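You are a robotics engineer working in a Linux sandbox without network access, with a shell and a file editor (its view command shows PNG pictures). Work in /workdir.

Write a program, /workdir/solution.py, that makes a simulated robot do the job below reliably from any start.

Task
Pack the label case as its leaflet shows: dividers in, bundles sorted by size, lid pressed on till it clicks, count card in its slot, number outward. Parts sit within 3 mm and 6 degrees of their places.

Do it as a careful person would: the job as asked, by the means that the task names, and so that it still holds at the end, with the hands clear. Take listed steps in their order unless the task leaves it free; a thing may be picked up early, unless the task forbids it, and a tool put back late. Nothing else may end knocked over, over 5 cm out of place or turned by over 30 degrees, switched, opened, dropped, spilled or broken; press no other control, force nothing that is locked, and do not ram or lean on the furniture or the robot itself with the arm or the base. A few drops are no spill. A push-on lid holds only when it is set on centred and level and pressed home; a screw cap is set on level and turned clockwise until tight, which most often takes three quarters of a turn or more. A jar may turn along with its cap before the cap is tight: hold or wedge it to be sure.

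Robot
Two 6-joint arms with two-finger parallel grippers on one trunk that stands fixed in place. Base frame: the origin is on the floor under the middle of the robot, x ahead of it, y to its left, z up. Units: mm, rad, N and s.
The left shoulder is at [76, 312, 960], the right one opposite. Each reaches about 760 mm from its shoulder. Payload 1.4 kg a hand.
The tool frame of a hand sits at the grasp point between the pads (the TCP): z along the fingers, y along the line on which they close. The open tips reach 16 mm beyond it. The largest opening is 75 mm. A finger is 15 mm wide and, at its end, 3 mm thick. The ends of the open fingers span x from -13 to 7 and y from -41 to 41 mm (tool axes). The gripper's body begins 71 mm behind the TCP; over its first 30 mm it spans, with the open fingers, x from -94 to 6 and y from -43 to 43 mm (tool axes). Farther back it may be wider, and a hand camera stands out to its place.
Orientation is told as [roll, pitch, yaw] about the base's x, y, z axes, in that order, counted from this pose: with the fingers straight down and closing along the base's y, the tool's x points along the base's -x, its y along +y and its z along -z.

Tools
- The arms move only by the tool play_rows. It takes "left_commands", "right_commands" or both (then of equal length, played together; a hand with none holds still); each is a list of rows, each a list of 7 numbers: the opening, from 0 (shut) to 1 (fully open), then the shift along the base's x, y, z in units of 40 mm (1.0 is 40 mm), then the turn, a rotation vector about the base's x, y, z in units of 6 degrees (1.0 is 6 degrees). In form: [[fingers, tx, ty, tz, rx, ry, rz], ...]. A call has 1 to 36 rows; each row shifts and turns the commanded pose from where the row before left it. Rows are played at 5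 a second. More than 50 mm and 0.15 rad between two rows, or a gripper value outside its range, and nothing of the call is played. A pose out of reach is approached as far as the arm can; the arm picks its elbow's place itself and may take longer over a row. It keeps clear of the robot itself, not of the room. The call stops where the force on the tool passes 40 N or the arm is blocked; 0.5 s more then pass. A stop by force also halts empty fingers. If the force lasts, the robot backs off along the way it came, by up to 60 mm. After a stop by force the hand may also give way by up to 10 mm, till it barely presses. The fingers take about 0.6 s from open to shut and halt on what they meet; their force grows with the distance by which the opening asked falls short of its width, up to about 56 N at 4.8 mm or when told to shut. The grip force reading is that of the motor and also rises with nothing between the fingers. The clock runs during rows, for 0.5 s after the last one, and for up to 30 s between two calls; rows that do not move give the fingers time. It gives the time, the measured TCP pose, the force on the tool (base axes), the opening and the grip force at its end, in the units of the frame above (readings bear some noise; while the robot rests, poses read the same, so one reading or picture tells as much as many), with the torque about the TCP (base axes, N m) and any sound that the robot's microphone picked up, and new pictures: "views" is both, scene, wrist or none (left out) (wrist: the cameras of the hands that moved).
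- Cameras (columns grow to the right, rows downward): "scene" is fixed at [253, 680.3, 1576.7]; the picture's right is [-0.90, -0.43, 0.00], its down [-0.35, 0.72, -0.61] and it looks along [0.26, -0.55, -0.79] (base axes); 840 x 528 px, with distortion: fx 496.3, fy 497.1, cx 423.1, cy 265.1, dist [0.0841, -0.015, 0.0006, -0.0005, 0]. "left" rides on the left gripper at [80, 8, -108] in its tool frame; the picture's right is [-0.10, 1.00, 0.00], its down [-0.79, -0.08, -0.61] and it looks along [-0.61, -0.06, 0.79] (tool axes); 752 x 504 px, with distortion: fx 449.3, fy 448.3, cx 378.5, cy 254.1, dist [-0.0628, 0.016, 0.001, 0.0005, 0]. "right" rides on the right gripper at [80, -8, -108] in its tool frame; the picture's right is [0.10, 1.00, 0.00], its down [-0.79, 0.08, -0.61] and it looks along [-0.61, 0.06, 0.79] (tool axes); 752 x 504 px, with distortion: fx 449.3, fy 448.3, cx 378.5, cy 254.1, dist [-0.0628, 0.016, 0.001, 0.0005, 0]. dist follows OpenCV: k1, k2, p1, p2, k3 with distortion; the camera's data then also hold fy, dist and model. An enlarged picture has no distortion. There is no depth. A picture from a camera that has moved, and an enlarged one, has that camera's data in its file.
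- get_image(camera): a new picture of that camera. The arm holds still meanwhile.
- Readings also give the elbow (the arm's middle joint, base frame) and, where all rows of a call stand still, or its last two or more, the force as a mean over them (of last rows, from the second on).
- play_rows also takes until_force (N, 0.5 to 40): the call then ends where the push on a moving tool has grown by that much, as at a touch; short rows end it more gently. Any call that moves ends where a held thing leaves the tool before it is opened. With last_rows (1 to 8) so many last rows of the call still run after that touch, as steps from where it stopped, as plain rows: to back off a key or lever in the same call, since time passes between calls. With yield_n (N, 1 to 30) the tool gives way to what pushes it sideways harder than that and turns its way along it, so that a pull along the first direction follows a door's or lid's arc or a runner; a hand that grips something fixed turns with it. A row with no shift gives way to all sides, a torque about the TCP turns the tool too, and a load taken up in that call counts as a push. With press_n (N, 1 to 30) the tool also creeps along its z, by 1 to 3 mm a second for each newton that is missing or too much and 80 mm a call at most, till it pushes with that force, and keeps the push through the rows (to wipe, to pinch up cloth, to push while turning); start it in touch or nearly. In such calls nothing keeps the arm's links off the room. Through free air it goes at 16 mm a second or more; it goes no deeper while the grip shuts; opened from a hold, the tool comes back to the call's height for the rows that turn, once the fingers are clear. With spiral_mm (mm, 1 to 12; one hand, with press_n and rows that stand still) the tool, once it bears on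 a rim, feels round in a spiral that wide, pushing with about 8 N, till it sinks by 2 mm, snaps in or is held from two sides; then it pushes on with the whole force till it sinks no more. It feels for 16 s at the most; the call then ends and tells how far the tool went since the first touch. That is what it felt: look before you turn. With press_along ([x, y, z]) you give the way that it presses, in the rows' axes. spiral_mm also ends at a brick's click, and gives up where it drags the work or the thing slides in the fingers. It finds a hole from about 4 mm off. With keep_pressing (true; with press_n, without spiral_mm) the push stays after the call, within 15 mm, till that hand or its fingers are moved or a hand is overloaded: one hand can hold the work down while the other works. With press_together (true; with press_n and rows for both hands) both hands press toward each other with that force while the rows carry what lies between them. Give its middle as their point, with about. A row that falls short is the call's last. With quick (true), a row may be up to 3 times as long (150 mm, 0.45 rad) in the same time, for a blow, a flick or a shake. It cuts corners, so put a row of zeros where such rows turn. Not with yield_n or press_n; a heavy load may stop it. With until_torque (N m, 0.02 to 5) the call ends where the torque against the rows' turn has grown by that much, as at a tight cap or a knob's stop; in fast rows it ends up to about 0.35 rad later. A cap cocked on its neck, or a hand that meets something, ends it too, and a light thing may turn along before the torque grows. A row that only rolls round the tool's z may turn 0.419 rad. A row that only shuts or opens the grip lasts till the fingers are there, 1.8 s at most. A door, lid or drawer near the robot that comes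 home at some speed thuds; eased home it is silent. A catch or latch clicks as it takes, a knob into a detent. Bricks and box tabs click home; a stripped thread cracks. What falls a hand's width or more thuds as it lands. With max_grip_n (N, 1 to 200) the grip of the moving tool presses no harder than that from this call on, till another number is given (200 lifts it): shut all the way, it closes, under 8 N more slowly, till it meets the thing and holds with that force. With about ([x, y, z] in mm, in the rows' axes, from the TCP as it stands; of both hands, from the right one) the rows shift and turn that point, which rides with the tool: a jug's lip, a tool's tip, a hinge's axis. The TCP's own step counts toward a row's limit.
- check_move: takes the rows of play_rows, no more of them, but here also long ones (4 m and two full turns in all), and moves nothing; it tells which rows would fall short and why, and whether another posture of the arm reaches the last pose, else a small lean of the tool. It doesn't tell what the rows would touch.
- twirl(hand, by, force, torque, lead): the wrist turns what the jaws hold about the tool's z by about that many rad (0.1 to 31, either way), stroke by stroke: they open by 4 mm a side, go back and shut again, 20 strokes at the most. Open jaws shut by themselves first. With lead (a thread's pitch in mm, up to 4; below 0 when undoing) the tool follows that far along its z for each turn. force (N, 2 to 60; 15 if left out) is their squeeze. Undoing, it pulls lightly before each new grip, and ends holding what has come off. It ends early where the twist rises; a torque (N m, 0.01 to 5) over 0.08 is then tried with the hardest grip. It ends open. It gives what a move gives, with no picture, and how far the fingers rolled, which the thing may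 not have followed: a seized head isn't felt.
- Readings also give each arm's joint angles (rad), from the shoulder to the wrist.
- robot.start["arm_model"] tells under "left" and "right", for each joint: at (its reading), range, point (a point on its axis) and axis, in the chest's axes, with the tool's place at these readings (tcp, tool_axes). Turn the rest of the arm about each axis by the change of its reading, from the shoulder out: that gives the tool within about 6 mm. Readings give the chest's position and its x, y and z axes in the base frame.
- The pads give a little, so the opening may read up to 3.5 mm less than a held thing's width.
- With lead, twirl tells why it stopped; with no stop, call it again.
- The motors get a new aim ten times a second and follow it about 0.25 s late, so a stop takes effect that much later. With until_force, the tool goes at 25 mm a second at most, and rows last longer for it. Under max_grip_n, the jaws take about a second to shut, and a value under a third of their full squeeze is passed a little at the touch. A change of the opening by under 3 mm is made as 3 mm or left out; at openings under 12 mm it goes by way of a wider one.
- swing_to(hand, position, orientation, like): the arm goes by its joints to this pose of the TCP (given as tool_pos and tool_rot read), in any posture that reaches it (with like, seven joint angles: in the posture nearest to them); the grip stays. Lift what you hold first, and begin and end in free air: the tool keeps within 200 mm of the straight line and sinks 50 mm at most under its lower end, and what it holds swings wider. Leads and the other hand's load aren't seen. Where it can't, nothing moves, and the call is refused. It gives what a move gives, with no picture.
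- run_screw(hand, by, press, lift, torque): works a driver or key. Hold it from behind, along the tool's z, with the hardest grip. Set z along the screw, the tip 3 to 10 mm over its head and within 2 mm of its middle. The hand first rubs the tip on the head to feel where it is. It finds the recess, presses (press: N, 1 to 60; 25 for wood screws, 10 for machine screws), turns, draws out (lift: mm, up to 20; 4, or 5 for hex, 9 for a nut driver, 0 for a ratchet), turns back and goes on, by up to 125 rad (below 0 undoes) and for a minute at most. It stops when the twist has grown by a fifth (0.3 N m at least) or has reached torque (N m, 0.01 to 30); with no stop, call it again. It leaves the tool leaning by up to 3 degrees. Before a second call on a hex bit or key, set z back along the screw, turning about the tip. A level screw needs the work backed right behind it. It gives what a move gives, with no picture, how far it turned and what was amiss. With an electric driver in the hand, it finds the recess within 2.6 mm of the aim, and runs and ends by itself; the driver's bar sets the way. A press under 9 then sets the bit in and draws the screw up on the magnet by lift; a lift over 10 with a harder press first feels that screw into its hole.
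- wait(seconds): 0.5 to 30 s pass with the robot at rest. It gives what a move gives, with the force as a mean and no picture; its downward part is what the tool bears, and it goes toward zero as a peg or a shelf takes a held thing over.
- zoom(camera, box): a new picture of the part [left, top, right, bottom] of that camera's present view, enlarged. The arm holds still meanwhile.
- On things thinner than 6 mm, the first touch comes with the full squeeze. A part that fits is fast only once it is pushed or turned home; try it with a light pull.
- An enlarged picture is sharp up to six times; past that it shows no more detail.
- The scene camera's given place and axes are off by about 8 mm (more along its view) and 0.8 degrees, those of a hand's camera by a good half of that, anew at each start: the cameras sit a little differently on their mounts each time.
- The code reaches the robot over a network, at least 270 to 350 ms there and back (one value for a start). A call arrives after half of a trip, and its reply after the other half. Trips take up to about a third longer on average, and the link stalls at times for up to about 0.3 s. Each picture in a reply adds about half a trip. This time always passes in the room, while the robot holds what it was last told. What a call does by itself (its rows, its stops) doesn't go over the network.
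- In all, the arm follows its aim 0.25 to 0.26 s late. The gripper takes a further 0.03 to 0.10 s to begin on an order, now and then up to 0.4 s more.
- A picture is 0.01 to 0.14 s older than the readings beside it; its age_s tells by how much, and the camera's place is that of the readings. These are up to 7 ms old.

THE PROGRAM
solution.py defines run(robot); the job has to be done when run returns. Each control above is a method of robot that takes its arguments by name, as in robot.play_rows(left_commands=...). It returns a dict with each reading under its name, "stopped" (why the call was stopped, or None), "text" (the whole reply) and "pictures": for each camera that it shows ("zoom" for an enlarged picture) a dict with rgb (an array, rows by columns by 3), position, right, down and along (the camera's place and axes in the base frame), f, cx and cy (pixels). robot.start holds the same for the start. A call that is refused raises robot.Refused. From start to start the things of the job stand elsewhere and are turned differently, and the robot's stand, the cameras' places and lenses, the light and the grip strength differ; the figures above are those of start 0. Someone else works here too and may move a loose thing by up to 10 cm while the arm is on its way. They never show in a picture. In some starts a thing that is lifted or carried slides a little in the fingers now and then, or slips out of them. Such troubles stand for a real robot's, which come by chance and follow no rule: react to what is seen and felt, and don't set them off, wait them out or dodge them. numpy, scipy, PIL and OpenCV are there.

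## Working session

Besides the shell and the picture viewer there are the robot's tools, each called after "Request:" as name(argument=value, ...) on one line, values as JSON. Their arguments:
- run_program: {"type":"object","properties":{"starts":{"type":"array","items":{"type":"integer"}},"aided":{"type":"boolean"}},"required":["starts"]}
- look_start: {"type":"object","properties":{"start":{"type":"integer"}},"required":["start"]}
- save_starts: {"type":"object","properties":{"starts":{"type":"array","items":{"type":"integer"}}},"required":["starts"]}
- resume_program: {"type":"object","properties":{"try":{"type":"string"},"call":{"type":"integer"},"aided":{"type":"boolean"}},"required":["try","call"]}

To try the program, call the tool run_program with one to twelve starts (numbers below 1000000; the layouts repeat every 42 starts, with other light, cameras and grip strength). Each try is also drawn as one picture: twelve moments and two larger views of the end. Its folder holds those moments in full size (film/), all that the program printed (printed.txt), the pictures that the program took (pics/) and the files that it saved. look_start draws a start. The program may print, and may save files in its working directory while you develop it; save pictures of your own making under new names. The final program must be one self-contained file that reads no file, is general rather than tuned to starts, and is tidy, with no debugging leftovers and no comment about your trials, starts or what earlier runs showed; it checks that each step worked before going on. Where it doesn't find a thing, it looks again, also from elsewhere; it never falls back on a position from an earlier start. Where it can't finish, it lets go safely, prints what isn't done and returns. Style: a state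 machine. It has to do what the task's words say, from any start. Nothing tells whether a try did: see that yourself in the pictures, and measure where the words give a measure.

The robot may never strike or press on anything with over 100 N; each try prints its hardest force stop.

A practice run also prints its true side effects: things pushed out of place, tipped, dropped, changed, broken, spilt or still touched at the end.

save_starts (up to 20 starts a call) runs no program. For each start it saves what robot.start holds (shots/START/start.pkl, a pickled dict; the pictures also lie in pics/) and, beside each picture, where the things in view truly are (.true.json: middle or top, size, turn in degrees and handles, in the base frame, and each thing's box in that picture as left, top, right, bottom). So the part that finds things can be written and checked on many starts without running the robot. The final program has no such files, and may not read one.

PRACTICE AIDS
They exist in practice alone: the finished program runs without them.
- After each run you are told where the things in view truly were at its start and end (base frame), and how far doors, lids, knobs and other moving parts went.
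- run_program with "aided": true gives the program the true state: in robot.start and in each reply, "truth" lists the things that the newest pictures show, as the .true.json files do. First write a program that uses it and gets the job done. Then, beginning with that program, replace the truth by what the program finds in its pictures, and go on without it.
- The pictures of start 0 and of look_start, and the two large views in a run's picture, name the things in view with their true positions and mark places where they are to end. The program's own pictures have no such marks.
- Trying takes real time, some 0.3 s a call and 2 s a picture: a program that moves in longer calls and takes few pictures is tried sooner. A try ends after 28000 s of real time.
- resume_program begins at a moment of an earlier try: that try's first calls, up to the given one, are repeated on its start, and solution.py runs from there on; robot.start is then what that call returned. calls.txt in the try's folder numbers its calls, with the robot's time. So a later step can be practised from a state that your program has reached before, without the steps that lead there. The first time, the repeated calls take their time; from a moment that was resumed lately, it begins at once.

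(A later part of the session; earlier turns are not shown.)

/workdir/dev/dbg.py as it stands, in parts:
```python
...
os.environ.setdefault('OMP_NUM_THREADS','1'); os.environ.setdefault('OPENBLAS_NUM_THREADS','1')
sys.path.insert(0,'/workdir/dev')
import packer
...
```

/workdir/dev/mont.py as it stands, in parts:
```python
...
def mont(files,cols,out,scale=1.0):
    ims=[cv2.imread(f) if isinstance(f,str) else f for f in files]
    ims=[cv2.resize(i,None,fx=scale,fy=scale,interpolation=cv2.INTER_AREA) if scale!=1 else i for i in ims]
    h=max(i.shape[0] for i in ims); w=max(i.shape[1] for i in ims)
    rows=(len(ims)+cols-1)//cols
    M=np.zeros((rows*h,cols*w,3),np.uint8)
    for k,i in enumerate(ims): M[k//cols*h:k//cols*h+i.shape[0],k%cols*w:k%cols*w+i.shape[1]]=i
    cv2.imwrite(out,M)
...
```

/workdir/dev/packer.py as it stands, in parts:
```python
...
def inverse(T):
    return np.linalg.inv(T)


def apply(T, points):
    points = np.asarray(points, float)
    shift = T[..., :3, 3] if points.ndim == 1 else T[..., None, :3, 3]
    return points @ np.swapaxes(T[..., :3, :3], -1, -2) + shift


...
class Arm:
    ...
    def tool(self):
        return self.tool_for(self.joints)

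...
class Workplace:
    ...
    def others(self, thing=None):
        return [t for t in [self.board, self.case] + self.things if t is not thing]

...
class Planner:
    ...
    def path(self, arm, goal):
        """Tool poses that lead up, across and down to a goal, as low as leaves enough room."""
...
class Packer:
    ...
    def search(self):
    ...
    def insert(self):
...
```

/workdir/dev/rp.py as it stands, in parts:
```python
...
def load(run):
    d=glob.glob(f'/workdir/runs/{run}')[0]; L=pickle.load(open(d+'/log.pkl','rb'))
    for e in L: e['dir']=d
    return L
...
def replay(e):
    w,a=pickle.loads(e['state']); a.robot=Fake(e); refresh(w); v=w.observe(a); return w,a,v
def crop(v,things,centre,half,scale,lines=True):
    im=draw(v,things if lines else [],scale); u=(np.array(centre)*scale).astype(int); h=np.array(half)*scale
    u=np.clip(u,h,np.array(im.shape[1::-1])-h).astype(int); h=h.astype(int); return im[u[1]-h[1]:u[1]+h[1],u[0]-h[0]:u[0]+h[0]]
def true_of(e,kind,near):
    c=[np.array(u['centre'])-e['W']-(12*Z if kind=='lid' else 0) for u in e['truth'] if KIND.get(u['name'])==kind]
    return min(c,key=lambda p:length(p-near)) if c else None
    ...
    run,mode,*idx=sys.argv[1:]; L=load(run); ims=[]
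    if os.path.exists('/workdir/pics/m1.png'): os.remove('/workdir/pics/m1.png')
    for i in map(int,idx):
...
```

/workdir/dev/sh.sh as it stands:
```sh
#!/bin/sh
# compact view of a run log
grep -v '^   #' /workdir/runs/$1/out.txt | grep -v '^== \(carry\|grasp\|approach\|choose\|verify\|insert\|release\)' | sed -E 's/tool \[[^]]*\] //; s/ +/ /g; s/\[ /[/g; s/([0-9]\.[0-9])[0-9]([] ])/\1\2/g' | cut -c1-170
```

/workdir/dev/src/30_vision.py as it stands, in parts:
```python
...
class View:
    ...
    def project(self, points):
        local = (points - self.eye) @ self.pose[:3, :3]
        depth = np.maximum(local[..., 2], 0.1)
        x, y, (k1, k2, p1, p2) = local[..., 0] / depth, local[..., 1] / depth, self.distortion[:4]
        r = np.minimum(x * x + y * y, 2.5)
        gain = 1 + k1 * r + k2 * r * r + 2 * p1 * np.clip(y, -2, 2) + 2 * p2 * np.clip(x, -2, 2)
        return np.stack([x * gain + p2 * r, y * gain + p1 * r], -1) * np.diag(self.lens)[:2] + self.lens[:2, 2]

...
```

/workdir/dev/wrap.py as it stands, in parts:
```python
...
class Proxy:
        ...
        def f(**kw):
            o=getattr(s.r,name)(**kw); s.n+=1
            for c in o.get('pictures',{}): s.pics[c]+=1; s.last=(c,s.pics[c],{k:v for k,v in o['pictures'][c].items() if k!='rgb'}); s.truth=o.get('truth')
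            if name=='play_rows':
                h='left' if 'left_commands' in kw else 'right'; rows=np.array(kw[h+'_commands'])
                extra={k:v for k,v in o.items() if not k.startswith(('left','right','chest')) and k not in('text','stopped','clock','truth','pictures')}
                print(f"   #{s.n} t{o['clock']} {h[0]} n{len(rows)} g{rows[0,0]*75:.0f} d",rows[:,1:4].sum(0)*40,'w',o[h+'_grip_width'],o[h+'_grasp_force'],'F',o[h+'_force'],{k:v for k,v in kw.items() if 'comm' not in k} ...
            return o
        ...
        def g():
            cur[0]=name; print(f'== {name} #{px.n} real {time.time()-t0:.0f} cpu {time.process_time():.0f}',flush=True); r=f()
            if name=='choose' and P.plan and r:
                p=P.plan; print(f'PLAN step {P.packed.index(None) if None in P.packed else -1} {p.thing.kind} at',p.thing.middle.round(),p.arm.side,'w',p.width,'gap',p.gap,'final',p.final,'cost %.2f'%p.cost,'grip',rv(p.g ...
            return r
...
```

Request:
run_program(starts=[46,48,51,52,55,56,58,61], aided=true)

```text
start 46: the program ran to its end; ended at 463 s after 372 calls; force stops 0; side effects: none; picture: runs/016_start46/film.png
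truly, at the start (base frame, mm): divider middle [550.0, 295.0, 753.0], turned 0.0 degrees; divider middle [495.0, 295.0, 753.0], turned 0.0 degrees; xxl label bundle middle [325.0, 348.0, 752.0], turned 28.0 degrees; xxxl label bundle middle [376.0, 244.0, 752.0], turned -70.0 degrees; xl label bundle middle [274.0, 140.0, 752.0], turned -168.0 degrees; xxxl label bundle middle [314.0, 70.0, 752.0], turned 173.0 degrees; xxxl label bundle middle [314.0, -63.0, 752.0], turned 155.0 degrees; xxl label bundle middle [283.0, -151.0, 752.0], turned -131.0 degrees; xl label bundle middle [351.0, -194.0, 752.0], turned -177.0 degrees; xxxl label bundle middle [405.0, -185.0, 752.0], turned -85.0 degrees; xxl label bundle middle [465.0, -180.0, 752.0], turned -90.0 degrees; count card middle [440.0, 295.0, 760.0], turned -90.0 degrees; case lid middle [400.0, 50.0, 764.0], turned -90.0 degrees; l label bundle middle [308.0, 15.0, 752.0], turned -94.0 degrees; green work board middle [435.0, 50.0, 740.0], turned -90.0 degrees; label case middle [513.0, 50.0, 748.0], turned -90.0 degrees
truly, at the end (base frame, mm): divider middle [533.0, 119.0, 753.0], turned -159.0 degrees; divider middle [528.0, 30.0, 757.0], turned 90.0 degrees; xxl label bundle middle [526.0, 104.0, 764.0], turned -87.0 degrees; xxxl label bundle middle [376.0, 244.0, 752.0], turned -70.0 degrees; xl label bundle middle [528.0, 146.0, 756.0], turned -90.0 degrees; xxxl label bundle middle [314.0, 70.0, 752.0], turned 173.0 degrees; xxxl label bundle middle [314.0, -63.0, 752.0], turned 155.0 degrees; xxl label bundle middle [283.0, -151.0, 752.0], turned -131.0 degrees; xl label bundle middle [528.0, 174.0, 756.0], turned -90.0 degrees; xxxl label bundle middle [405.0, -185.0, 752.0], turned -85.0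 degrees; xxl label bundle middle [465.0, -180.0, 752.0], turned -90.0 degrees; count card middle [440.0, 295.0, 760.0], turned -90.0 degrees; case lid middle [400.0, 50.0, 764.0], turned -90.0 degrees; small square tray middle [370.0, -440.0, 741.0], turned -90.0 degrees; spare label bundle middle [335.0, -328.0, 742.0], turned -84.0 degrees; thread reel middle [415.0, -330.0, 757.0], turned 90.0 degrees
Not done: xxl, xxl, xxl, xxxl, xxxl, xxxl, xxxl, lid, card [1, 1, 1, 1, 1, 0, 0, 0, 0, 0, 0, 0, 0]

start 48: the program ran to its end; ended at 295 s after 239 calls; force stops 0; side effects: none; picture: runs/016_start48/film.png
truly, at the start (base frame, mm): divider middle [600.0, 295.0, 753.0], turned 0.0 degrees; divider middle [545.0, 295.0, 753.0], turned 0.0 degrees; xxl label bundle middle [434.0, 363.0, 752.0], turned -148.0 degrees; xxxl label bundle middle [352.0, 225.0, 752.0], turned -83.0 degrees; xl label bundle middle [304.0, 169.0, 748.0], turned 30.0 degrees; xxxl label bundle middle [375.0, 90.0, 752.0], turned -129.0 degrees; xxxl label bundle middle [332.0, -47.0, 752.0], turned 57.0 degrees; xxl label bundle middle [419.0, -139.0, 752.0], turned -95.0 degrees; xl label bundle middle [321.0, -194.0, 752.0], turned 145.0 degrees; xxxl label bundle middle [487.0, -192.0, 752.0], turned 174.0 degrees; xxl label bundle middle [556.0, -206.0, 752.0], turned -144.0 degrees; count card middle [490.0, 295.0, 760.0], turned -90.0 degrees; case lid middle [450.0, 50.0, 764.0], turned -90.0 degrees; l label bundle middle [358.0, 15.0, 752.0], turned -94.0 degrees; square mast middle [597.0, 710.0, 840.0], turned -90.0 degrees; green work board middle [485.0, 50.0, 740.0], turned -90.0 degrees
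truly, at the end (base frame, mm): divider middle [600.0, 295.0, 753.0], turned 0.0 degrees; divider middle [577.0, 132.0, 757.0], turned 90.0 degrees; xxl label bundle middle [434.0, 363.0, 752.0], turned -148.0 degrees; xxxl label bundle middle [352.0, 225.0, 752.0], turned -83.0 degrees; xxxl label bundle middle [375.0, 90.0, 752.0], turned -129.0 degrees; xxl label bundle middle [419.0, -139.0, 752.0], turned -95.0 degrees; xl label bundle middle [321.0, -194.0, 752.0], turned 145.0 degrees; xxxl label bundle middle [487.0, -192.0, 752.0], turned 174.0 degrees; xxl label bundle middle [556.0, -206.0, 752.0], turned -144.0 degrees; count card middle [490.0, 295.0, 760.0], turned -90.0 degrees; case lid middle [450.0, 50.0, 764.0], turned -90.0 degrees; small square tray middle [420.0, -440.0, 741.0], turned -90.0 degrees; spare label bundle middle [385.0, -328.0, 742.0], turned -84.0 degrees; thread reel middle [465.0, -330.0, 757.0], turned 90.0 degrees; square mast middle [597.0, 710.0, 840.0], turned -90.0 degrees; mast block middle [597.0, 710.0, 750.0], turned -90.0 degrees
Not done: divider, divider, xl, xl, xxl, xxl, xxl, xxxl, xxxl, xxxl, xxxl, lid, card [9, 0, 0, 0, 0, 0, 0, 0, 0, 0, 0, 0, 0]

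start 51: the program ran to its end; ended at 191 s after 141 calls; force stops 0; side effects: none; picture: runs/016_start51/film.png
truly, at the start (base frame, mm): divider middle [550.0, 295.0, 753.0], turned 0.0 degrees; divider middle [495.0, 295.0, 753.0], turned 0.0 degrees; xxl label bundle middle [352.0, 343.0, 752.0], turned -140.0 degrees; xxxl label bundle middle [302.0, 225.0, 752.0], turned -83.0 degrees; xl label bundle middle [318.0, 160.0, 752.0], turned 120.0 degrees; xxxl label bundle middle [302.0, 85.0, 752.0], turned -95.0 degrees; xxxl label bundle middle [293.0, -59.0, 752.0], turned 91.0 degrees; xxl label bundle middle [259.0, -124.0, 749.0], turned -93.0 degrees; xl label bundle middle [282.0, -194.0, 752.0], turned -166.0 degrees; xxxl label bundle middle [391.0, -158.0, 752.0], turned -131.0 degrees; xxl label bundle middle [472.0, -217.0, 752.0], turned -62.0 degrees; count card middle [440.0, 295.0, 760.0], turned -90.0 degrees; case lid middle [404.0, 105.0, 764.0], turned 97.0 degrees; l label bundle middle [308.0, 15.0, 752.0], turned -94.0 degrees; green work board middle [435.0, 50.0, 740.0], turned -90.0 degrees; label case middle [513.0, 50.0, 748.0], turned -90.0 degrees
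truly, at the end (base frame, mm): divider middle [550.0, 295.0, 753.0], turned 0.0 degrees; divider middle [532.0, 126.0, 763.0], turned 90.0 degrees; xxl label bundle middle [352.0, 343.0, 752.0], turned -140.0 degrees; xxxl label bundle middle [302.0, 225.0, 752.0], turned -83.0 degrees; xl label bundle middle [318.0, 160.0, 752.0], turned 120.0 degrees; xxxl label bundle middle [302.0, 85.0, 752.0], turned -95.0 degrees; xxxl label bundle middle [293.0, -59.0, 752.0], turned 91.0 degrees; xxxl label bundle middle [391.0, -158.0, 752.0], turned -131.0 degrees; xxl label bundle middle [472.0, -217.0, 752.0], turned -63.0 degrees; count card middle [440.0, 295.0, 760.0], turned -90.0 degrees; case lid middle [404.0, 105.0, 764.0], turned 97.0 degrees; small square tray middle [370.0, -440.0, 741.0], turned -90.0 degrees; spare label bundle middle [335.0, -328.0, 742.0], turned -84.0 degrees; thread reel middle [415.0, -330.0, 757.0], turned 90.0 degrees; folded yellow t-shirt middle [575.0, -400.0, 761.0], turned -89.0 degrees; folded yellow t-shirt middle [585.0, -396.0, 740.0], turned -91.0 degrees
Not done: divider, divider, xl, xl, xxl, xxl, xxl, xxxl, xxxl, xxxl, xxxl, lid, card [1, 0, 0, 0, 0, 0, 0, 0, 0, 0, 0, 0, 0]

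start 52: the program ran to its end; ended at 185 s after 134 calls; force stops 0; side effects: none; picture: runs/016_start52/film.png
truly, at the start (base frame, mm): divider middle [550.0, 195.0, 753.0], turned 0.0 degrees; divider middle [495.0, 195.0, 753.0], turned 0.0 degrees; xxl label bundle middle [293.0, 218.0, 752.0], turned 129.0 degrees; xxxl label bundle middle [360.0, 139.0, 752.0], turned -124.0 degrees; xl label bundle middle [259.0, 33.0, 749.0], turned -84.0 degrees; xxxl label bundle middle [302.0, -15.0, 752.0], turned -95.0 degrees; xxxl label bundle middle [322.0, -142.0, 752.0], turned -158.0 degrees; xxl label bundle middle [297.0, -263.0, 752.0], turned -106.0 degrees; xl label bundle middle [306.0, -320.0, 752.0], turned -8.0 degrees; xxxl label bundle middle [405.0, -285.0, 752.0], turned -85.0 degrees; xxl label bundle middle [494.0, -316.0, 752.0], turned 78.0 degrees; count card middle [440.0, 195.0, 760.0], turned -90.0 degrees; case lid middle [400.0, -50.0, 764.0], turned -90.0 degrees; l label bundle middle [308.0, -85.0, 752.0], turned -94.0 degrees; green work board middle [435.0, -50.0, 740.0], turned -90.0 degrees; label case middle [513.0, -50.0, 748.0], turned -90.0 degrees
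truly, at the end (base frame, mm): divider middle [533.0, 26.0, 763.0], turned 90.0 degrees; xxxl label bundle middle [302.0, -15.0, 752.0], turned -95.0 degrees; xxxl label bundle middle [322.0, -142.0, 752.0], turned -158.0 degrees; xxl label bundle middle [297.0, -263.0, 752.0], turned -106.0 degrees; xl label bundle middle [306.0, -320.0, 752.0], turned -8.0 degrees; xxxl label bundle middle [405.0, -285.0, 752.0], turned -85.0 degrees; xxl label bundle middle [494.0, -316.0, 752.0], turned 78.0 degrees; case lid middle [400.0, -50.0, 764.0], turned -90.0 degrees; small square tray middle [370.0, -540.0, 741.0], turned -90.0 degrees; spare label bundle middle [335.0, -428.0, 742.0], turned -84.0 degrees; thread reel middle [415.0, -430.0, 757.0], turned 90.0 degrees; square mast middle [547.0, 610.0, 840.0], turned -90.0 degrees; mast block middle [547.0, 610.0, 750.0], turned -90.0 degrees; folded yellow t-shirt middle [575.0, -499.0, 761.0], turned -89.0 degrees; folded yellow t-shirt middle [585.0, -495.0, 740.0], turned -91.0 degrees; overlock thread cone middle [650.0, 575.0, 784.0], turned -90.0 degrees
Not done: divider, divider, xl, xl, xxl, xxl, xxl, xxxl, xxxl, xxxl, xxxl, lid, card [1, 0, 0, 0, 0, 0, 0, 0, 0, 0, 0, 0, 0]

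start 55: the program ran to its end; ended at 612 s after 421 calls; force stops 1, the hardest at 40 N; side effects: none; picture: runs/016_start55/film.png
truly, at the start (base frame, mm): divider middle [550.0, 245.0, 753.0], turned 0.0 degrees; divider middle [495.0, 245.0, 753.0], turned 0.0 degrees; xxl label bundle middle [381.0, 211.0, 752.0], turned 22.0 degrees; xxxl label bundle middle [278.0, 163.0, 752.0], turned -33.0 degrees; xl label bundle middle [258.0, 89.0, 749.0], turned 82.0 degrees; xxxl label bundle middle [302.0, 35.0, 752.0], turned -95.0 degrees; xxxl label bundle middle [302.0, -105.0, 752.0], turned -83.0 degrees; xxl label bundle middle [279.0, -192.0, 752.0], turned -23.0 degrees; xl label bundle middle [328.0, -301.0, 752.0], turned 158.0 degrees; xxxl label bundle middle [420.0, -229.0, 752.0], turned 103.0 degrees; xxl label bundle middle [459.0, -294.0, 752.0], turned 20.0 degrees; count card middle [440.0, 245.0, 760.0], turned -90.0 degrees; case lid middle [400.0, 0.0, 764.0], turned -90.0 degrees; l label bundle middle [308.0, -35.0, 752.0], turned -94.0 degrees; green work board middle [435.0, 0.0, 740.0], turned -90.0 degrees; label case middle [513.0, 0.0, 748.0], turned -90.0 degrees
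truly, at the end (base frame, mm): divider middle [528.0, 76.0, 757.0], turned 90.0 degrees; divider middle [528.0, -21.0, 757.0], turned 90.0 degrees; xxl label bundle middle [527.0, 57.0, 756.0], turned 90.0 degrees; xxxl label bundle middle [527.0, -97.0, 756.0], turned -90.0 degrees; xl label bundle middle [528.0, 95.0, 756.0], turned -90.0 degrees; xxxl label bundle middle [528.0, -68.0, 756.0], turned -90.0 degrees; xxxl label bundle middle [527.0, -125.0, 756.0], turned -90.0 degrees; xxl label bundle middle [527.0, 29.0, 756.0], turned 90.0 degrees; xl label bundle middle [527.0, 123.0, 756.0], turned -90.0 degrees; xxxl label bundle middle [528.0, -40.0, 756.0], turned 90.0 degrees; xxl label bundle middle [527.0, 0.0, 756.0], turned 90.0 degrees; count card middle [477.0, -116.0, 764.0], turned -90.0 degrees; case lid middle [527.0, -1.0, 773.0], turned -90.0 degrees; small square tray middle [370.0, -490.0, 741.0], turned -90.0 degrees; spare label bundle middle [335.0, -378.0, 742.0], turned -84.0 degrees; thread reel middle [415.0, -380.0, 757.0], turned 90.0 degrees
The case is packed. [1, 1, 1, 2, 1, 1, 1, 1, 1, 1, 1, 1, 1]

start 56: the program ran to its end; ended at 191 s after 90 calls; force stops 0; side effects: none; picture: runs/016_start56/film.png
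truly, at the start (base frame, mm): divider middle [500.0, 295.0, 753.0], turned 0.0 degrees; divider middle [445.0, 295.0, 753.0], turned 0.0 degrees; xxl label bundle middle [327.0, 353.0, 752.0], turned 122.0 degrees; xxxl label bundle middle [312.0, 237.0, 752.0], turned -169.0 degrees; xl label bundle middle [258.0, 155.0, 752.0], turned -85.0 degrees; xxxl label bundle middle [252.0, 85.0, 752.0], turned -95.0 degrees; xxxl label bundle middle [252.0, -55.0, 752.0], turned -83.0 degrees; xxl label bundle middle [307.0, -134.0, 752.0], turned -59.0 degrees; xl label bundle middle [329.0, -256.0, 752.0], turned -6.0 degrees; xxxl label bundle middle [384.0, -159.0, 752.0], turned -166.0 degrees; xxl label bundle middle [417.0, -228.0, 752.0], turned 126.0 degrees; count card middle [390.0, 295.0, 760.0], turned -90.0 degrees; case lid middle [350.0, 50.0, 764.0], turned -90.0 degrees; l label bundle middle [258.0, 15.0, 752.0], turned -94.0 degrees; green work board middle [385.0, 50.0, 740.0], turned -90.0 degrees; label case middle [463.0, 50.0, 748.0], turned -90.0 degrees
truly, at the end (base frame, mm): divider middle [500.0, 295.0, 753.0], turned 0.0 degrees; divider middle [478.0, 113.0, 757.0], turned -90.0 degrees; xxl label bundle middle [327.0, 353.0, 752.0], turned 122.0 degrees; xxxl label bundle middle [312.0, 237.0, 752.0], turned -169.0 degrees; xl label bundle middle [258.0, 155.0, 752.0], turned -85.0 degrees; xxxl label bundle middle [252.0, 85.0, 752.0], turned -95.0 degrees; xxxl label bundle middle [252.0, -55.0, 752.0], turned -83.0 degrees; xxl label bundle middle [307.0, -134.0, 752.0], turned -59.0 degrees; xl label bundle middle [329.0, -256.0, 752.0], turned -6.0 degrees; xxxl label bundle middle [384.0, -159.0, 752.0], turned -166.0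 degrees; xxl label bundle middle [417.0, -228.0, 752.0], turned 126.0 degrees; case lid middle [350.0, 50.0, 764.0], turned -90.0 degrees; small square tray middle [320.0, -440.0, 741.0], turned -90.0 degrees; thread reel middle [365.0, -330.0, 757.0], turned 90.0 degrees; spare label bundle middle [285.0, -328.0, 742.0], turned -84.0 degrees; square mast middle [497.0, 710.0, 840.0], turned -90.0 degrees
Not done: divider, xl, xl, xxl, xxl, xxl, xxxl, xxxl, xxxl, xxxl, lid, card [5, 9, 0, 0, 0, 0, 0, 0, 0, 0, 0, 0, 0]

start 58: the program ran to its end; ended at 239 s after 171 calls; force stops 0; side effects: none; picture: runs/016_start58/film.png
truly, at the start (base frame, mm): divider middle [550.0, 145.0, 753.0], turned 0.0 degrees; divider middle [495.0, 145.0, 753.0], turned 0.0 degrees; xxl label bundle middle [341.0, 166.0, 752.0], turned -53.0 degrees; xxxl label bundle middle [309.0, 89.0, 752.0], turned 106.0 degrees; xl label bundle middle [295.0, 27.0, 752.0], turned -7.0 degrees; xxxl label bundle middle [302.0, -65.0, 752.0], turned -95.0 degrees; xxxl label bundle middle [321.0, -238.0, 752.0], turned -60.0 degrees; xxl label bundle middle [295.0, -308.0, 752.0], turned -57.0 degrees; xl label bundle middle [304.0, -377.0, 752.0], turned 150.0 degrees; xxxl label bundle middle [405.0, -335.0, 752.0], turned -85.0 degrees; xxl label bundle middle [463.0, -381.0, 752.0], turned 157.0 degrees; count card middle [440.0, 145.0, 760.0], turned -90.0 degrees; case lid middle [400.0, -100.0, 764.0], turned -90.0 degrees; l label bundle middle [308.0, -135.0, 752.0], turned -94.0 degrees; green work board middle [435.0, -100.0, 740.0], turned -90.0 degrees; label case middle [513.0, -100.0, 748.0], turned -90.0 degrees
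truly, at the end (base frame, mm): divider middle [529.0, -23.0, 757.0], turned 90.0 degrees; divider middle [527.0, -120.0, 762.0], turned -90.0 degrees; xxxl label bundle middle [302.0, -65.0, 752.0], turned -95.0 degrees; xxxl label bundle middle [321.0, -238.0, 752.0], turned -60.0 degrees; xxl label bundle middle [295.0, -308.0, 752.0], turned -57.0 degrees; xl label bundle middle [304.0, -377.0, 752.0], turned 150.0 degrees; xxxl label bundle middle [405.0, -335.0, 752.0], turned -85.0 degrees; xxl label bundle middle [463.0, -381.0, 752.0], turned 157.0 degrees; case lid middle [400.0, -100.0, 764.0], turned -90.0 degrees; spare label bundle middle [335.0, -478.0, 742.0], turned -84.0 degrees; thread reel middle [415.0, -480.0, 757.0], turned 90.0 degrees; small square tray middle [370.0, -590.0, 741.0], turned -90.0 degrees; square mast middle [547.0, 560.0, 840.0], turned -90.0 degrees; mast block middle [547.0, 560.0, 750.0], turned -90.0 degrees; folded yellow t-shirt middle [575.0, -550.0, 761.0], turned -89.0 degrees; folded yellow t-shirt middle [585.0, -546.0, 740.0], turned -91.0 degrees
Not done: divider, xl, xl, xxl, xxl, xxl, xxxl, xxxl, xxxl, xxxl, lid, card [1, 1, 0, 0, 0, 0, 0, 0, 0, 0, 0, 0, 0]

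start 61: the program ran to its end; ended at 184 s after 121 calls; force stops 0; side effects: none; picture: runs/016_start61/film.png
truly, at the start (base frame, mm): divider middle [600.0, 145.0, 753.0], turned 0.0 degrees; divider middle [545.0, 145.0, 753.0], turned 0.0 degrees; xxl label bundle middle [404.0, 163.0, 752.0], turned -157.0 degrees; xxxl label bundle middle [369.0, 64.0, 752.0], turned 46.0 degrees; xl label bundle middle [312.0, -4.0, 750.0], turned 135.0 degrees; xxxl label bundle middle [352.0, -65.0, 752.0], turned -95.0 degrees; xxxl label bundle middle [359.0, -225.0, 752.0], turned 61.0 degrees; xxl label bundle middle [340.0, -286.0, 752.0], turned -49.0 degrees; xl label bundle middle [427.0, -403.0, 752.0], turned 18.0 degrees; xxxl label bundle middle [444.0, -331.0, 752.0], turned -174.0 degrees; xxl label bundle middle [581.0, -334.0, 752.0], turned 109.0 degrees; count card middle [490.0, 145.0, 760.0], turned -90.0 degrees; case lid middle [450.0, -100.0, 764.0], turned -90.0 degrees; l label bundle middle [358.0, -135.0, 752.0], turned -94.0 degrees; green work board middle [485.0, -100.0, 740.0], turned -90.0 degrees; spare label bundle middle [385.0, -478.0, 742.0], turned -84.0 degrees
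truly, at the end (base frame, mm): divider middle [600.0, 145.0, 753.0], turned 0.0 degrees; divider middle [580.0, -23.0, 757.0], turned -90.0 degrees; xxl label bundle middle [404.0, 163.0, 752.0], turned -157.0 degrees; xxxl label bundle middle [369.0, 64.0, 752.0], turned 46.0 degrees; xl label bundle middle [311.0, -4.0, 750.0], turned 135.0 degrees; xxxl label bundle middle [352.0, -65.0, 752.0], turned -95.0 degrees; xxxl label bundle middle [359.0, -225.0, 752.0], turned 61.0 degrees; xxl label bundle middle [340.0, -286.0, 752.0], turned -49.0 degrees; xl label bundle middle [427.0, -403.0, 752.0], turned 18.0 degrees; xxxl label bundle middle [444.0, -331.0, 752.0], turned -174.0 degrees; xxl label bundle middle [581.0, -334.0, 752.0], turned 109.0 degrees; count card middle [490.0, 145.0, 760.0], turned -90.0 degrees; case lid middle [450.0, -100.0, 764.0], turned -90.0 degrees; spare label bundle middle [385.0, -478.0, 742.0], turned -84.0 degrees; small square tray middle [420.0, -590.0, 741.0], turned -90.0 degrees; thread reel middle [465.0, -480.0, 757.0], turned 90.0 degrees
Not done: divider, divider, xl, xl, xxl, xxl, xxl, xxxl, xxxl, xxxl, xxxl, lid, card [1, 0, 0, 0, 0, 0, 0, 0, 0, 0, 0, 0, 0]
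```

```bash
cd /workdir && cat > dev/hl.py <<'E'
# compact view of the held looks: true place in the tool's axes against the estimate
from rp import *
import re
for run in sys.argv[1].split(','):
    L=load(run); lines={int(m[1]):m[0] for m in re.finditer(r'  L(\d+) .*',open(L[0]['dir']+'/out.txt').read())}; print('--',run)
    a0,a1=map(int,sys.argv[2:4])
    for i,e in list(enumerate(L))[a0:a1]:
        w,a=pickle.loads(e['state'])
        if not w.held: continue
        l=lines[i]; g=lambda k:np.array(re.search(k+r' \[([^]]*)\]',l)[1].split(),float); T=a.tool.copy(); T[:3,3]=g('tool')
        tr=true_of(e,w.held.kind,apply(T,w.in_hand[:3,3])); f=lambda v:','.join('%.1f'%x for x in v)
        print(i,w.held.kind[:4],'true',f(apply(inverse(T),tr)) if tr is not None else '-',' '.join(re.findall(r'h([\d.]+)/',l)),'slide',f(g('slide')[::2]),re.search(r'slide \[[^]]*\] (\S+)',l)[1],'off',f(g('off')),'lag',re.search(r'lag (\S+)',l)[1],'rel',f(g('ERR')-np.r_[g('case')[0],0,0]) if 'ERR' in l else '')
E
python3 dev/hl.py 016_start51,016_start52,016_start61,016_start48,016_start56 0 17
```

```text
-- 016_start51
8 divi true 3.5,0.1,20.5 0.39 0.72 slide 2.1,0.5 10.2 off -6.4,1.3,30.1 lag -0.3 rel -2.1,-0.1,-0.6
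9 divi true 3.6,0.3,20.1 0.59 0.63 slide 2.1,0.5 10.2 off -0.4,0.7,15.6 lag -0.8 rel -2.1,-0.5,-1.1
10 divi true 4.3,-0.6,19.6 0.53 0.62 slide 2.1,0.5 10.2 off 0.2,-0.4,8.5 lag 5.6 rel -1.5,0.4,-1.2
11 divi true 4.2,-0.7,20.2 0.70 0.78 slide 2.0,0.5 10.2 off -0.1,-1.4,32.0 lag 0.9 rel -1.8,0.5,-0.7
12 divi true 4.3,0.2,20.3 0.50 0.55 slide 2.1,0.5 10.2 off -1.1,-0.1,18.2 lag 0.7 rel -1.7,-0.4,-0.5
13 divi true 4.3,-0.1,20.4 0.51 0.62 slide 2.0,0.5 10.2 off -1.2,-0.1,8.3 lag 4.7 rel -1.8,-0.2,-0.4
14 divi true 3.7,-0.1,19.9 0.68 0.77 slide 2.0,0.4 10.2 off 0.4,0.1,32.6 lag 1.4 rel -2.2,-0.0,-1.1
15 divi true 4.4,-0.7,19.8 0.50 0.66 slide 2.1,0.5 10.2 off 1.9,-0.3,18.7 lag 1.3 rel -1.7,0.5,-1.0
16 divi true 3.9,-0.5,20.1 0.56 0.62 slide 2.1,0.5 10.2 off 2.1,0.5,8.8 lag 5.0 rel -2.4,0.2,-0.9
-- 016_start52
8 divi true 5.2,0.7,21.5 0.78 0.79 slide 1.2,0.8 0.1 off -1.3,0.8,30.0 lag -0.6 rel -1.1,-0.4,0.3
9 divi true 5.1,-0.2,21.2 0.55 0.62 slide 0.8,0.9 -0.1 off 0.0,0.8,17.7 lag 0.3 rel -0.7,0.5,-0.0
10 divi true 5.9,-0.1,20.8 0.54 0.60 slide 0.8,0.9 -0.1 off 0.8,-0.5,17.5 lag 0.6 rel 0.2,0.4,-0.2
11 divi true 5.6,0.3,21.0 0.65 0.90 slide 6.5,-2.2 8.9 off -6.9,0.2,16.8 lag -0.7 rel -6.5,0.0,1.1
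12 divi true 5.3,-0.7,20.8 0.70 0.77 slide 6.6,-2.2 8.9 off -1.7,-0.3,15.8 lag -0.9 rel -7.3,0.9,0.1
13 divi true 5.7,-0.3,21.0 0.64 0.70 slide 6.6,-2.2 8.9 off 0.7,-1.7,18.1 lag 0.6 rel -6.9,0.5,0.4
14 divi true 6.0,-0.6,20.3 0.75 0.71 slide 6.6,-2.2 8.9 off -0.9,-0.6,10.6 lag 4.5 rel -6.5,0.9,-0.1
15 divi true 5.4,-0.1,20.3 0.64 0.71 slide 6.5,-2.2 8.9 off -0.5,-0.7,32.4 lag 1.0 rel -7.0,0.4,-0.3
16 divi true 5.5,-0.6,20.9 0.68 0.81 slide 6.6,-2.2 8.9 off -1.8,0.6,18.0 lag 0.8 rel -7.3,0.9,0.3
-- 016_start61
8 divi true 9.9,-0.7,17.4 0.73 0.75 slide 1.0,0.2 -0.2 off -0.8,1.5,29.0 lag -1.2 rel 0.5,0.8,-0.7
9 divi true 10.6,-1.0,17.2 0.70 0.71 slide 1.1,0.2 -0.2 off 1.6,-0.9,18.4 lag 0.8 rel 0.8,0.9,-0.3
10 divi true 10.2,-1.4,16.5 0.82 0.79 slide 1.1,0.2 -0.2 off 0.5,-0.6,16.6 lag -0.2 rel 0.7,1.4,-1.1
11 divi true 10.5,-1.3,16.9 0.47 0.66 slide 1.1,0.2 -0.2 off 0.6,0.1,11.1 lag 5.0 rel -0.1,1.3,-0.6
12 divi true 10.4,-0.8,17.2 1.00 1.00 slide 1.0,0.2 -0.2 off 0.2,0.5,31.2 lag 0.3 rel -0.1,1.5,-0.5
13 divi true 9.2,-1.6,17.9 0.85 0.85 slide 1.0,0.2 -0.2 off -0.1,-2.6,17.8 lag 0.5 rel -0.8,1.5,-0.9
14 divi true 10.6,-1.5,17.1 0.89 0.90 slide 1.6,0.4 -0.2 off -1.8,-0.8,14.8 lag -0.9 rel -0.4,1.5,-0.9
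15 divi true 10.7,-1.7,16.7 0.95 0.92 slide 0.8,0.1 -0.1 off -1.4,-0.7,15.4 lag -1.6 rel -0.0,1.6,-0.3
16 divi true 10.8,-1.8,16.8 0.92 0.95 slide 0.8,0.1 -0.1 off -1.4,-0.6,15.6 lag -1.0 rel -0.0,1.8,-0.1
-- 016_start48
8 divi true 5.4,-0.0,19.7 0.73 0.85 slide 1.0,1.0 -0.0 off -3.7,0.3,33.4 lag 1.2 rel 0.7,-0.1,-1.3
9 divi true 5.9,0.3,19.7 0.63 0.75 slide 1.0,1.0 -0.0 off 0.6,-1.1,17.5 lag 0.7 rel 0.9,-0.4,-1.2
10 divi true 5.9,-0.5,20.3 0.56 0.77 slide 3.8,-0.2 4.6 off -4.6,-0.6,14.6 lag -1.7 rel -2.3,0.4,-0.1
11 divi true 6.0,0.1,19.6 0.64 0.73 slide 3.8,-0.2 4.6 off 2.8,1.0,16.9 lag -0.8 rel -1.8,-0.2,-0.9
12 divi true 5.3,-0.3,19.7 0.55 0.67 slide 3.8,-0.2 4.6 off -1.0,0.2,14.7 lag -1.9 rel -2.7,0.2,-1.0
13 divi true 5.7,-0.3,20.4 0.56 0.66 slide 3.8,-0.2 4.6 off -0.8,0.2,15.4 lag -1.0 rel -2.5,0.2,-0.2
14 divi true 5.5,0.3,19.9 0.76 0.67 slide 3.8,-0.2 4.6 off 0.2,-0.2,10.9 lag 5.3 rel -2.4,-0.5,-0.7
15 divi true 5.6,-0.2,19.4 0.72 0.75 slide 3.8,-0.1 4.6 off -0.6,-0.6,31.5 lag 0.7 rel -2.3,0.1,-1.2
16 divi true 5.7,0.5,20.4 0.67 0.80 slide 3.8,-0.2 4.6 off -3.0,-0.4,16.5 lag -0.3 rel -2.7,-0.6,-0.2
-- 016_start56
16 divi true 2.5,0.5,17.3 0.74 0.87 slide 0.7,-0.1 0.0 off -0.4,0.9,31.6 lag 0.4 rel 1.1,-0.3,-2.1
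```

```bash
cd /workdir && echo 46; sh dev/sh.sh 016_start46 | grep 'PLAN\|again\|retry' | cut -c1-140 | head -22; echo 55;  sh dev/sh.sh 016_start55 | grep 'PLAN step [234]\|again xl\|retry\|recover\|back' | cut -c1-140; grep -B3 -A2 STOP runs/016_start55/out.txt | cut -c1-200;  echo 56; sh dev/sh.sh 016_start56 | grep 'PLAN\|divider\|retry\|recover\|back' | cut -c1-140 | head -24
```

```text
46
PLAN step 0 divider at [23. 245. 13.] left w 3.0 gap 7.0 final True cost 0.8 grip [0. -9. 180.] skew 0 target [0. 77. 16.] [0. 0. 180.]
 again divider True 0.60/94 at [21.8 245.0 14.6] [4. -0. 88.] moved [-0.7 -0. 1.6] [0.3 4.4 -2.3] ERR [-0.5 0.1 1.7]
 again divider True 0.52/56 at [1.3 76.4 15.8] [-0. -1. 1.] moved [0. -0.5 -0.4] [-0.3 -1.1 0.5] ERR [-4.1 0.4 -8.2]
PLAN step 1 divider at [-32. 245. 13.] left w 3.0 gap 7.0 final True cost 1.0 grip [0. -21. 180.] skew 0 target [-0. -20. 16.] [0. 0. 180.]
 again divider True 0.52/178 at [-32.2 244.9 13.0] [0. 0. 89.] moved [-0.2 0. 0.0] [-0.2 0. -1.2] ERR [0.4 -0. 0. ]
== retry #66 real 183 cpu 13
== retry #79 real 213 cpu 14
== retry #91 real 240 cpu 15
== retry #107 real 276 cpu 16
== retry #116 real 296 cpu 16
 again divider True 0.59/138 at [2.0 -20.1 16.5 ] [0. -0. 0.] moved [-0. -0.2 0.2 ] [0.3 -0.4 0.4] ERR [1.7 -0.1 -0.5]
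PLAN step 2 xl at [-254. 90. 12.] left w 28.0 gap 7.0 final True cost 1.2 grip [0. -9. 180.] skew 0 target [0. 97. 15.] [0. 0. 180.]
 again xl True 0.97/138 at [-253.7 89.0 11.9] [0. 0. 102.] moved [-0.1 -0.8 -0.0] [-0.1 0.1 0.1] ERR [-0.1 -1. -0.1]
 again xl True 0.83/104 at [0.8 96.0 14.0] [0. -1. 0.] moved [-0.0 -0.4 -1.2] [0. -1. -0.1] ERR [1.4 0.1 -2. ]
PLAN step 3 xl at [-176. -245. 12.] left w 28.0 gap 7.0 final True cost 1.4 grip [0. -27. 180.] skew 0 target [0. 125. 15.] [0. 0. 180.]
 again xl True 0.93/144 at [-176.2 -244.0 11.9] [0. 0. 92.] moved [0.2 0.6 -0.0] [-0.2 0.1 -0.4] ERR [0.4 -0. -0. ]
 again xl True 0.90/77 at [0.7 124.4 14.8] [0. -1. 0.] moved [-0.1 -0.6 -0.4] [0.4 -0.5 -0.3] ERR [1.3 0.4 -1.2]
PLAN step 4 xxl at [-203. 298. 12.] left w 28.0 gap 7.0 final True cost 1.3 grip [0. -12. 0.] skew 0 target [0. 57. 15.] [0. 0. 0.]
 again xxl True 0.99/134 at [-203.0 298.4 11.9] [0. 0. 119.] moved [-0.3 0.3 -0.0] [-0. 0. 0.] ERR [-0.4 0.4 -0.1]
== retry #219 real 522 cpu 25
== retry #240 real 568 cpu 26
== retry #260 real 612 cpu 29
55
PLAN step 2 xl at [-270. 88. 7.] right w 28.0 gap 7.0 final True cost 3.1 grip [0. -39. 0.] skew 0 target [0. 97. 15.] [0. 0. -0.]
 again xl True 0.77/150 at [-270.4 89.1 8.5] [-3. 18. 172.] moved [-0.8 0.6 1.4 ] [-0.5 0.7 -0.6] ERR [-0.8 0.1 -0.4]
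 again xl True 0.96/92 at [1.4 98. 14.5] [0. -1. -0.] moved [0.2 0.8 -0.7] [0.2 -0.8 0.1] ERR [2. -0. -1.4]
PLAN step 3 xl at [-200. -302. 12.] right w 28.0 gap 7.0 final False cost 4.3 grip [0. 0. 180.] skew 0 target [-209. 100. 12.] [0. 0. -160.]
 again xl True 0.92/146 at [-199.3 -300.8 12.0] [-0. 0. 68.] moved [0.2 1.1 0.0] [-0.2 0.1 0.1] ERR [0.3 0.2 0.1]
 again xl True 0.99/140 at [-209.7 98.8 11.9] [0. 0. -160.] moved [-0.6 -0.5 -0.0] [-0. -0. -0.1] ERR [-0.2 -0.2 -0. ]
PLAN step 3 xl at [-210. 99. 12.] left w 28.0 gap 7.0 final True cost 0.8 grip [0. -6. 180.] skew 0 target [0. 125. 15.] [0. 0. 180.]
 again xl True 0.99/149 at [-209.5 99.3 11.9] [-0. 0. -160.] moved [0.1 0.4 -0.0] [0. 0. 0.1] ERR [0. 0.3 -0. ]
 again xl True 0.82/88 at [0.2 123.6 14.3] [0. -1. 0.] moved [0.1 -1.4 -0.9] [0.5 -1. 0.2] ERR [0.8 -0.4 -1.7]
PLAN step 4 xxl at [-147. 211. 12.] left w 28.0 gap 7.0 final True cost 2.0 grip [0. -15. 180.] skew 0 target [0. 57. 15.] [0. 0. 180.]
   #392 t562.2 l n15 g0 d [0. 0. 0.] w 55.2 51.9 F [-2.6, 0.0, 26.0] {'press_n': 26, 'press_along': [0, 0, -1]}  EXTRA {'heard': 'snap'}
  L130 #393 tool [-0.78  0.77 59.5 ] lag -4.6 case [1.51 0.84] 0.12 b0.97/39 c0.84/494 h0.63/135 h0.71/134 off [ 0.94  0.03 -0.66] [ 0.34 -0.45  0.34] slide [ 1.14 -0.    0.61] 0.3 ERR [ 3.1  0.9 -2.3
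== release #393 real 924 cpu 42
   #394 t564.0 l n2 g61 d [0. 0. 0.] w 61.2 0.5 F [2.7, -1.7, 5.4]  STOP stopped in row 1 (left hand): the force on the tool passed its limit at 40 N (the readings are from after the stop); the comman
   #395 t565.4 l n3 g61 d [ 0.03  0.14 15.01] w 61.2 0.2 F [-2.1, 1.1, -1.4]   EXTRA {'stops so far': '1, the hardest at 40 N'}
   #396 t566.7 l n2 g61 d [ 0.23 -0.1  31.85] w 61.2 0.1 F [1.4, -0.5, 0.5]   EXTRA {'stops so far': '1, the hardest at 40 N'}
56
 new divider [-35.7 244.3 13. ] [-0. -0. 90.] False ERR [-3.2 -0.7 -0. ]
 new divider [16.9 244.2 13. ] [-0. -0. 90.] False ERR [-5.5 -0.7 -0. ]
PLAN step 0 divider at [-32. 245. 13.] left w 3.0 gap 7.0 final True cost 0.7 grip [0. 0. 0.] skew 0 target [-0. 77. 16.] [0. 0. -0.]
 again divider False 0.40/192 at [-32.4 244.8 13.0] [0. -0. 90.] moved [0. 0. 0.] [0. 0. 0.] ERR [0.2 -0.2 0. ]
 new divider [-32.3 244.9 13. ] [-0. 0. 90.] False ERR [0.2 -0. 0. ]
 new divider [30.2 243.9 11.9] [40. 2. -90.] False ERR [7.9 -1.1 -1.1]
PLAN step 0 divider at [-32. 245. 13.] left w 3.0 gap 7.0 final True cost 0.7 grip [0. 0. 0.] skew 0 target [0. 77. 16.] [0. 0. -0.]
 again divider False 0.35/192 at [-32.3 244.9 13. ] [-0. 0. 90.] moved [0. 0. 0.] [0. 0. 0.] ERR [0.2 -0. 0. ]
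 new divider [-32.3 244.8 13. ] [0. -0. 90.] False ERR [0.3 -0.1 0. ]
PLAN step 0 divider at [-32. 245. 13.] left w 3.0 gap 7.0 final True cost 0.7 grip [0. 0. 0.] skew 0 target [0. 77. 16.] [0. 0. 0.]
 again divider False 0.40/192 at [-32.3 244.8 13. ] [0. -0. 90.] moved [0. 0. 0.] [0. 0. 0.] ERR [0.3 -0.1 0. ]
 again divider False 0.42/55 at [16.8 244.1 13. ] [-0. -0. 90.] moved [0. 0. 0.] [0. 0. 0.] ERR [-5.5 -0.8 0. ]
 new divider [-32.6 244.8 13. ] [0. 0. 91.] False ERR [-0. -0.2 -0. ]
PLAN step 0 divider at [-33. 245. 13.] left w 3.0 gap 7.0 final True cost 0.7 grip [0. 0. 0.] skew 0 target [0. 77. 16.] [0. 0. -0.]
 again divider False 0.40/192 at [-32.6 244.8 13. ] [0. 0. 91.] moved [0. 0. 0.] [0. 0. 0.] ERR [-0. -0.2 -0. ]
 new divider [-32.3 244.9 13. ] [-0. 0. 90.] False ERR [0.2 -0.1 0. ]
PLAN step 0 divider at [-32. 245. 13.] left w 3.0 gap 7.0 final True cost 0.7 grip [0. 0. 0.] skew 0 target [0. 77. 16.] [0. 0. 0.]
 again divider True 0.46/192 at [-31.9 244.9 13.0] [0. -0. 92.] moved [0.4 -0. 0.0] [0.3 0. 1.7] ERR [0.6 -0.1 0. ]
 again divider True 0.67/75 at [0.2 76.4 17.8 ] [-1. -1. 2.] moved [0. -0.4 1.5] [-0.7 -0.8 2.2] ERR [0.8 -0.6 0.8]
PLAN step 1 divider at [33. 250. 12.] left w 3.0 gap 3.5 final True cost 3.0 grip [0. -6. 0.] skew 6 target [0. -20. 16.] [0. 0. 0.]
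 again divider False 0.14/108 at [32.5 250.2 11.6] [36. 1. -90.] moved [0. 0. 0.] [0. 0. 0.] ERR [10.2 5.3 -1.4]
 new divider [22.7 244.7 13. ] [-0. 0. 90.] False ERR [0.3 -0.2 0. ]
PLAN step 1 divider at [23. 245. 13.] left w 3.0 gap 7.0 final True cost 0.8 grip [0. -6. 0.] skew 0 target [0. -20. 16.] [0. 0. -0.]
 again divider False 0.43/188 at [22.7 244.7 13. ] [-0. 0. 90.] moved [0. 0. 0.] [0. 0. 0.] ERR [0.3 -0.2 0. ]
```

```bash
cd /workdir && sh dev/sh.sh 016_start61 | sed -n '/PLAN/,$p' | cut -c1-70 | head -12; python3 - <<'E'
import sys; sys.path.insert(0,'/workdir/dev')
from rp import *
ims=[]
for run,i in [('016_start61',9),('016_start61',11),('016_start52',11),('016_start51',8)]:
    w,a,v=replay(load(run)[i]); ims+=[crop(v,w.others(),v.project(apply(a.tool,[0,0,32])),(53,80),3,l) for l in(0,1)]
os.remove('/workdir/pics/m1.png'); mont(ims,4,'/workdir/pics/m1.png')
E
```

```text
PLAN step 0 divider at [-32. 245. 13.] right w 3.0 gap 7.0 final True 
 L7 #19 lag -0.1 case [-0.7 -0.2] 0.2 b0.83/356 c0.00/0
 again divider True 0.79/82 at [-32.5 244.8 13.0] [-0. 0. 90.] moved [
 L8 #25 lag -1.2 case [-0.1 0.5] -0.4 b0.81/42 c0.95/430 h0.73/96 h0.7
 L9 #27 lag 0.8 case [0.3 1.0] -0.4 b0.68/37 c0.92/483 h0.70/96 h0.71/
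 L10 #29 lag -0.2 case [0.7 1.2] -0.4 b0.71/38 c0.95/453 h0.82/96 h0.7
 L11 #34 lag 5.0 case [1.5 1.4 ] -0.4 b0.79/34 c0.90/506 h0.47/88 h0.6
== retry #34 real 116 cpu 11
 L12 #37 lag 0.3 case [1.1 1.1] -0.7 b0.84/37 c0.95/414 h1.00/113 h1.0
 L13 #39 lag 0.5 case [0.5 2.2] -0.4 b0.74/27 c0.93/484 h0.85/97 h0.85
 L14 #41 lag -0.9 case [1.4 1.4] -0.5 b0.81/37 c0.92/477 h0.89/96 h0.9
 L15 #43 lag -1.6 case [1.6 1.5] -0.5 b0.76/37 c0.94/478 h0.95/96 h0.9
```

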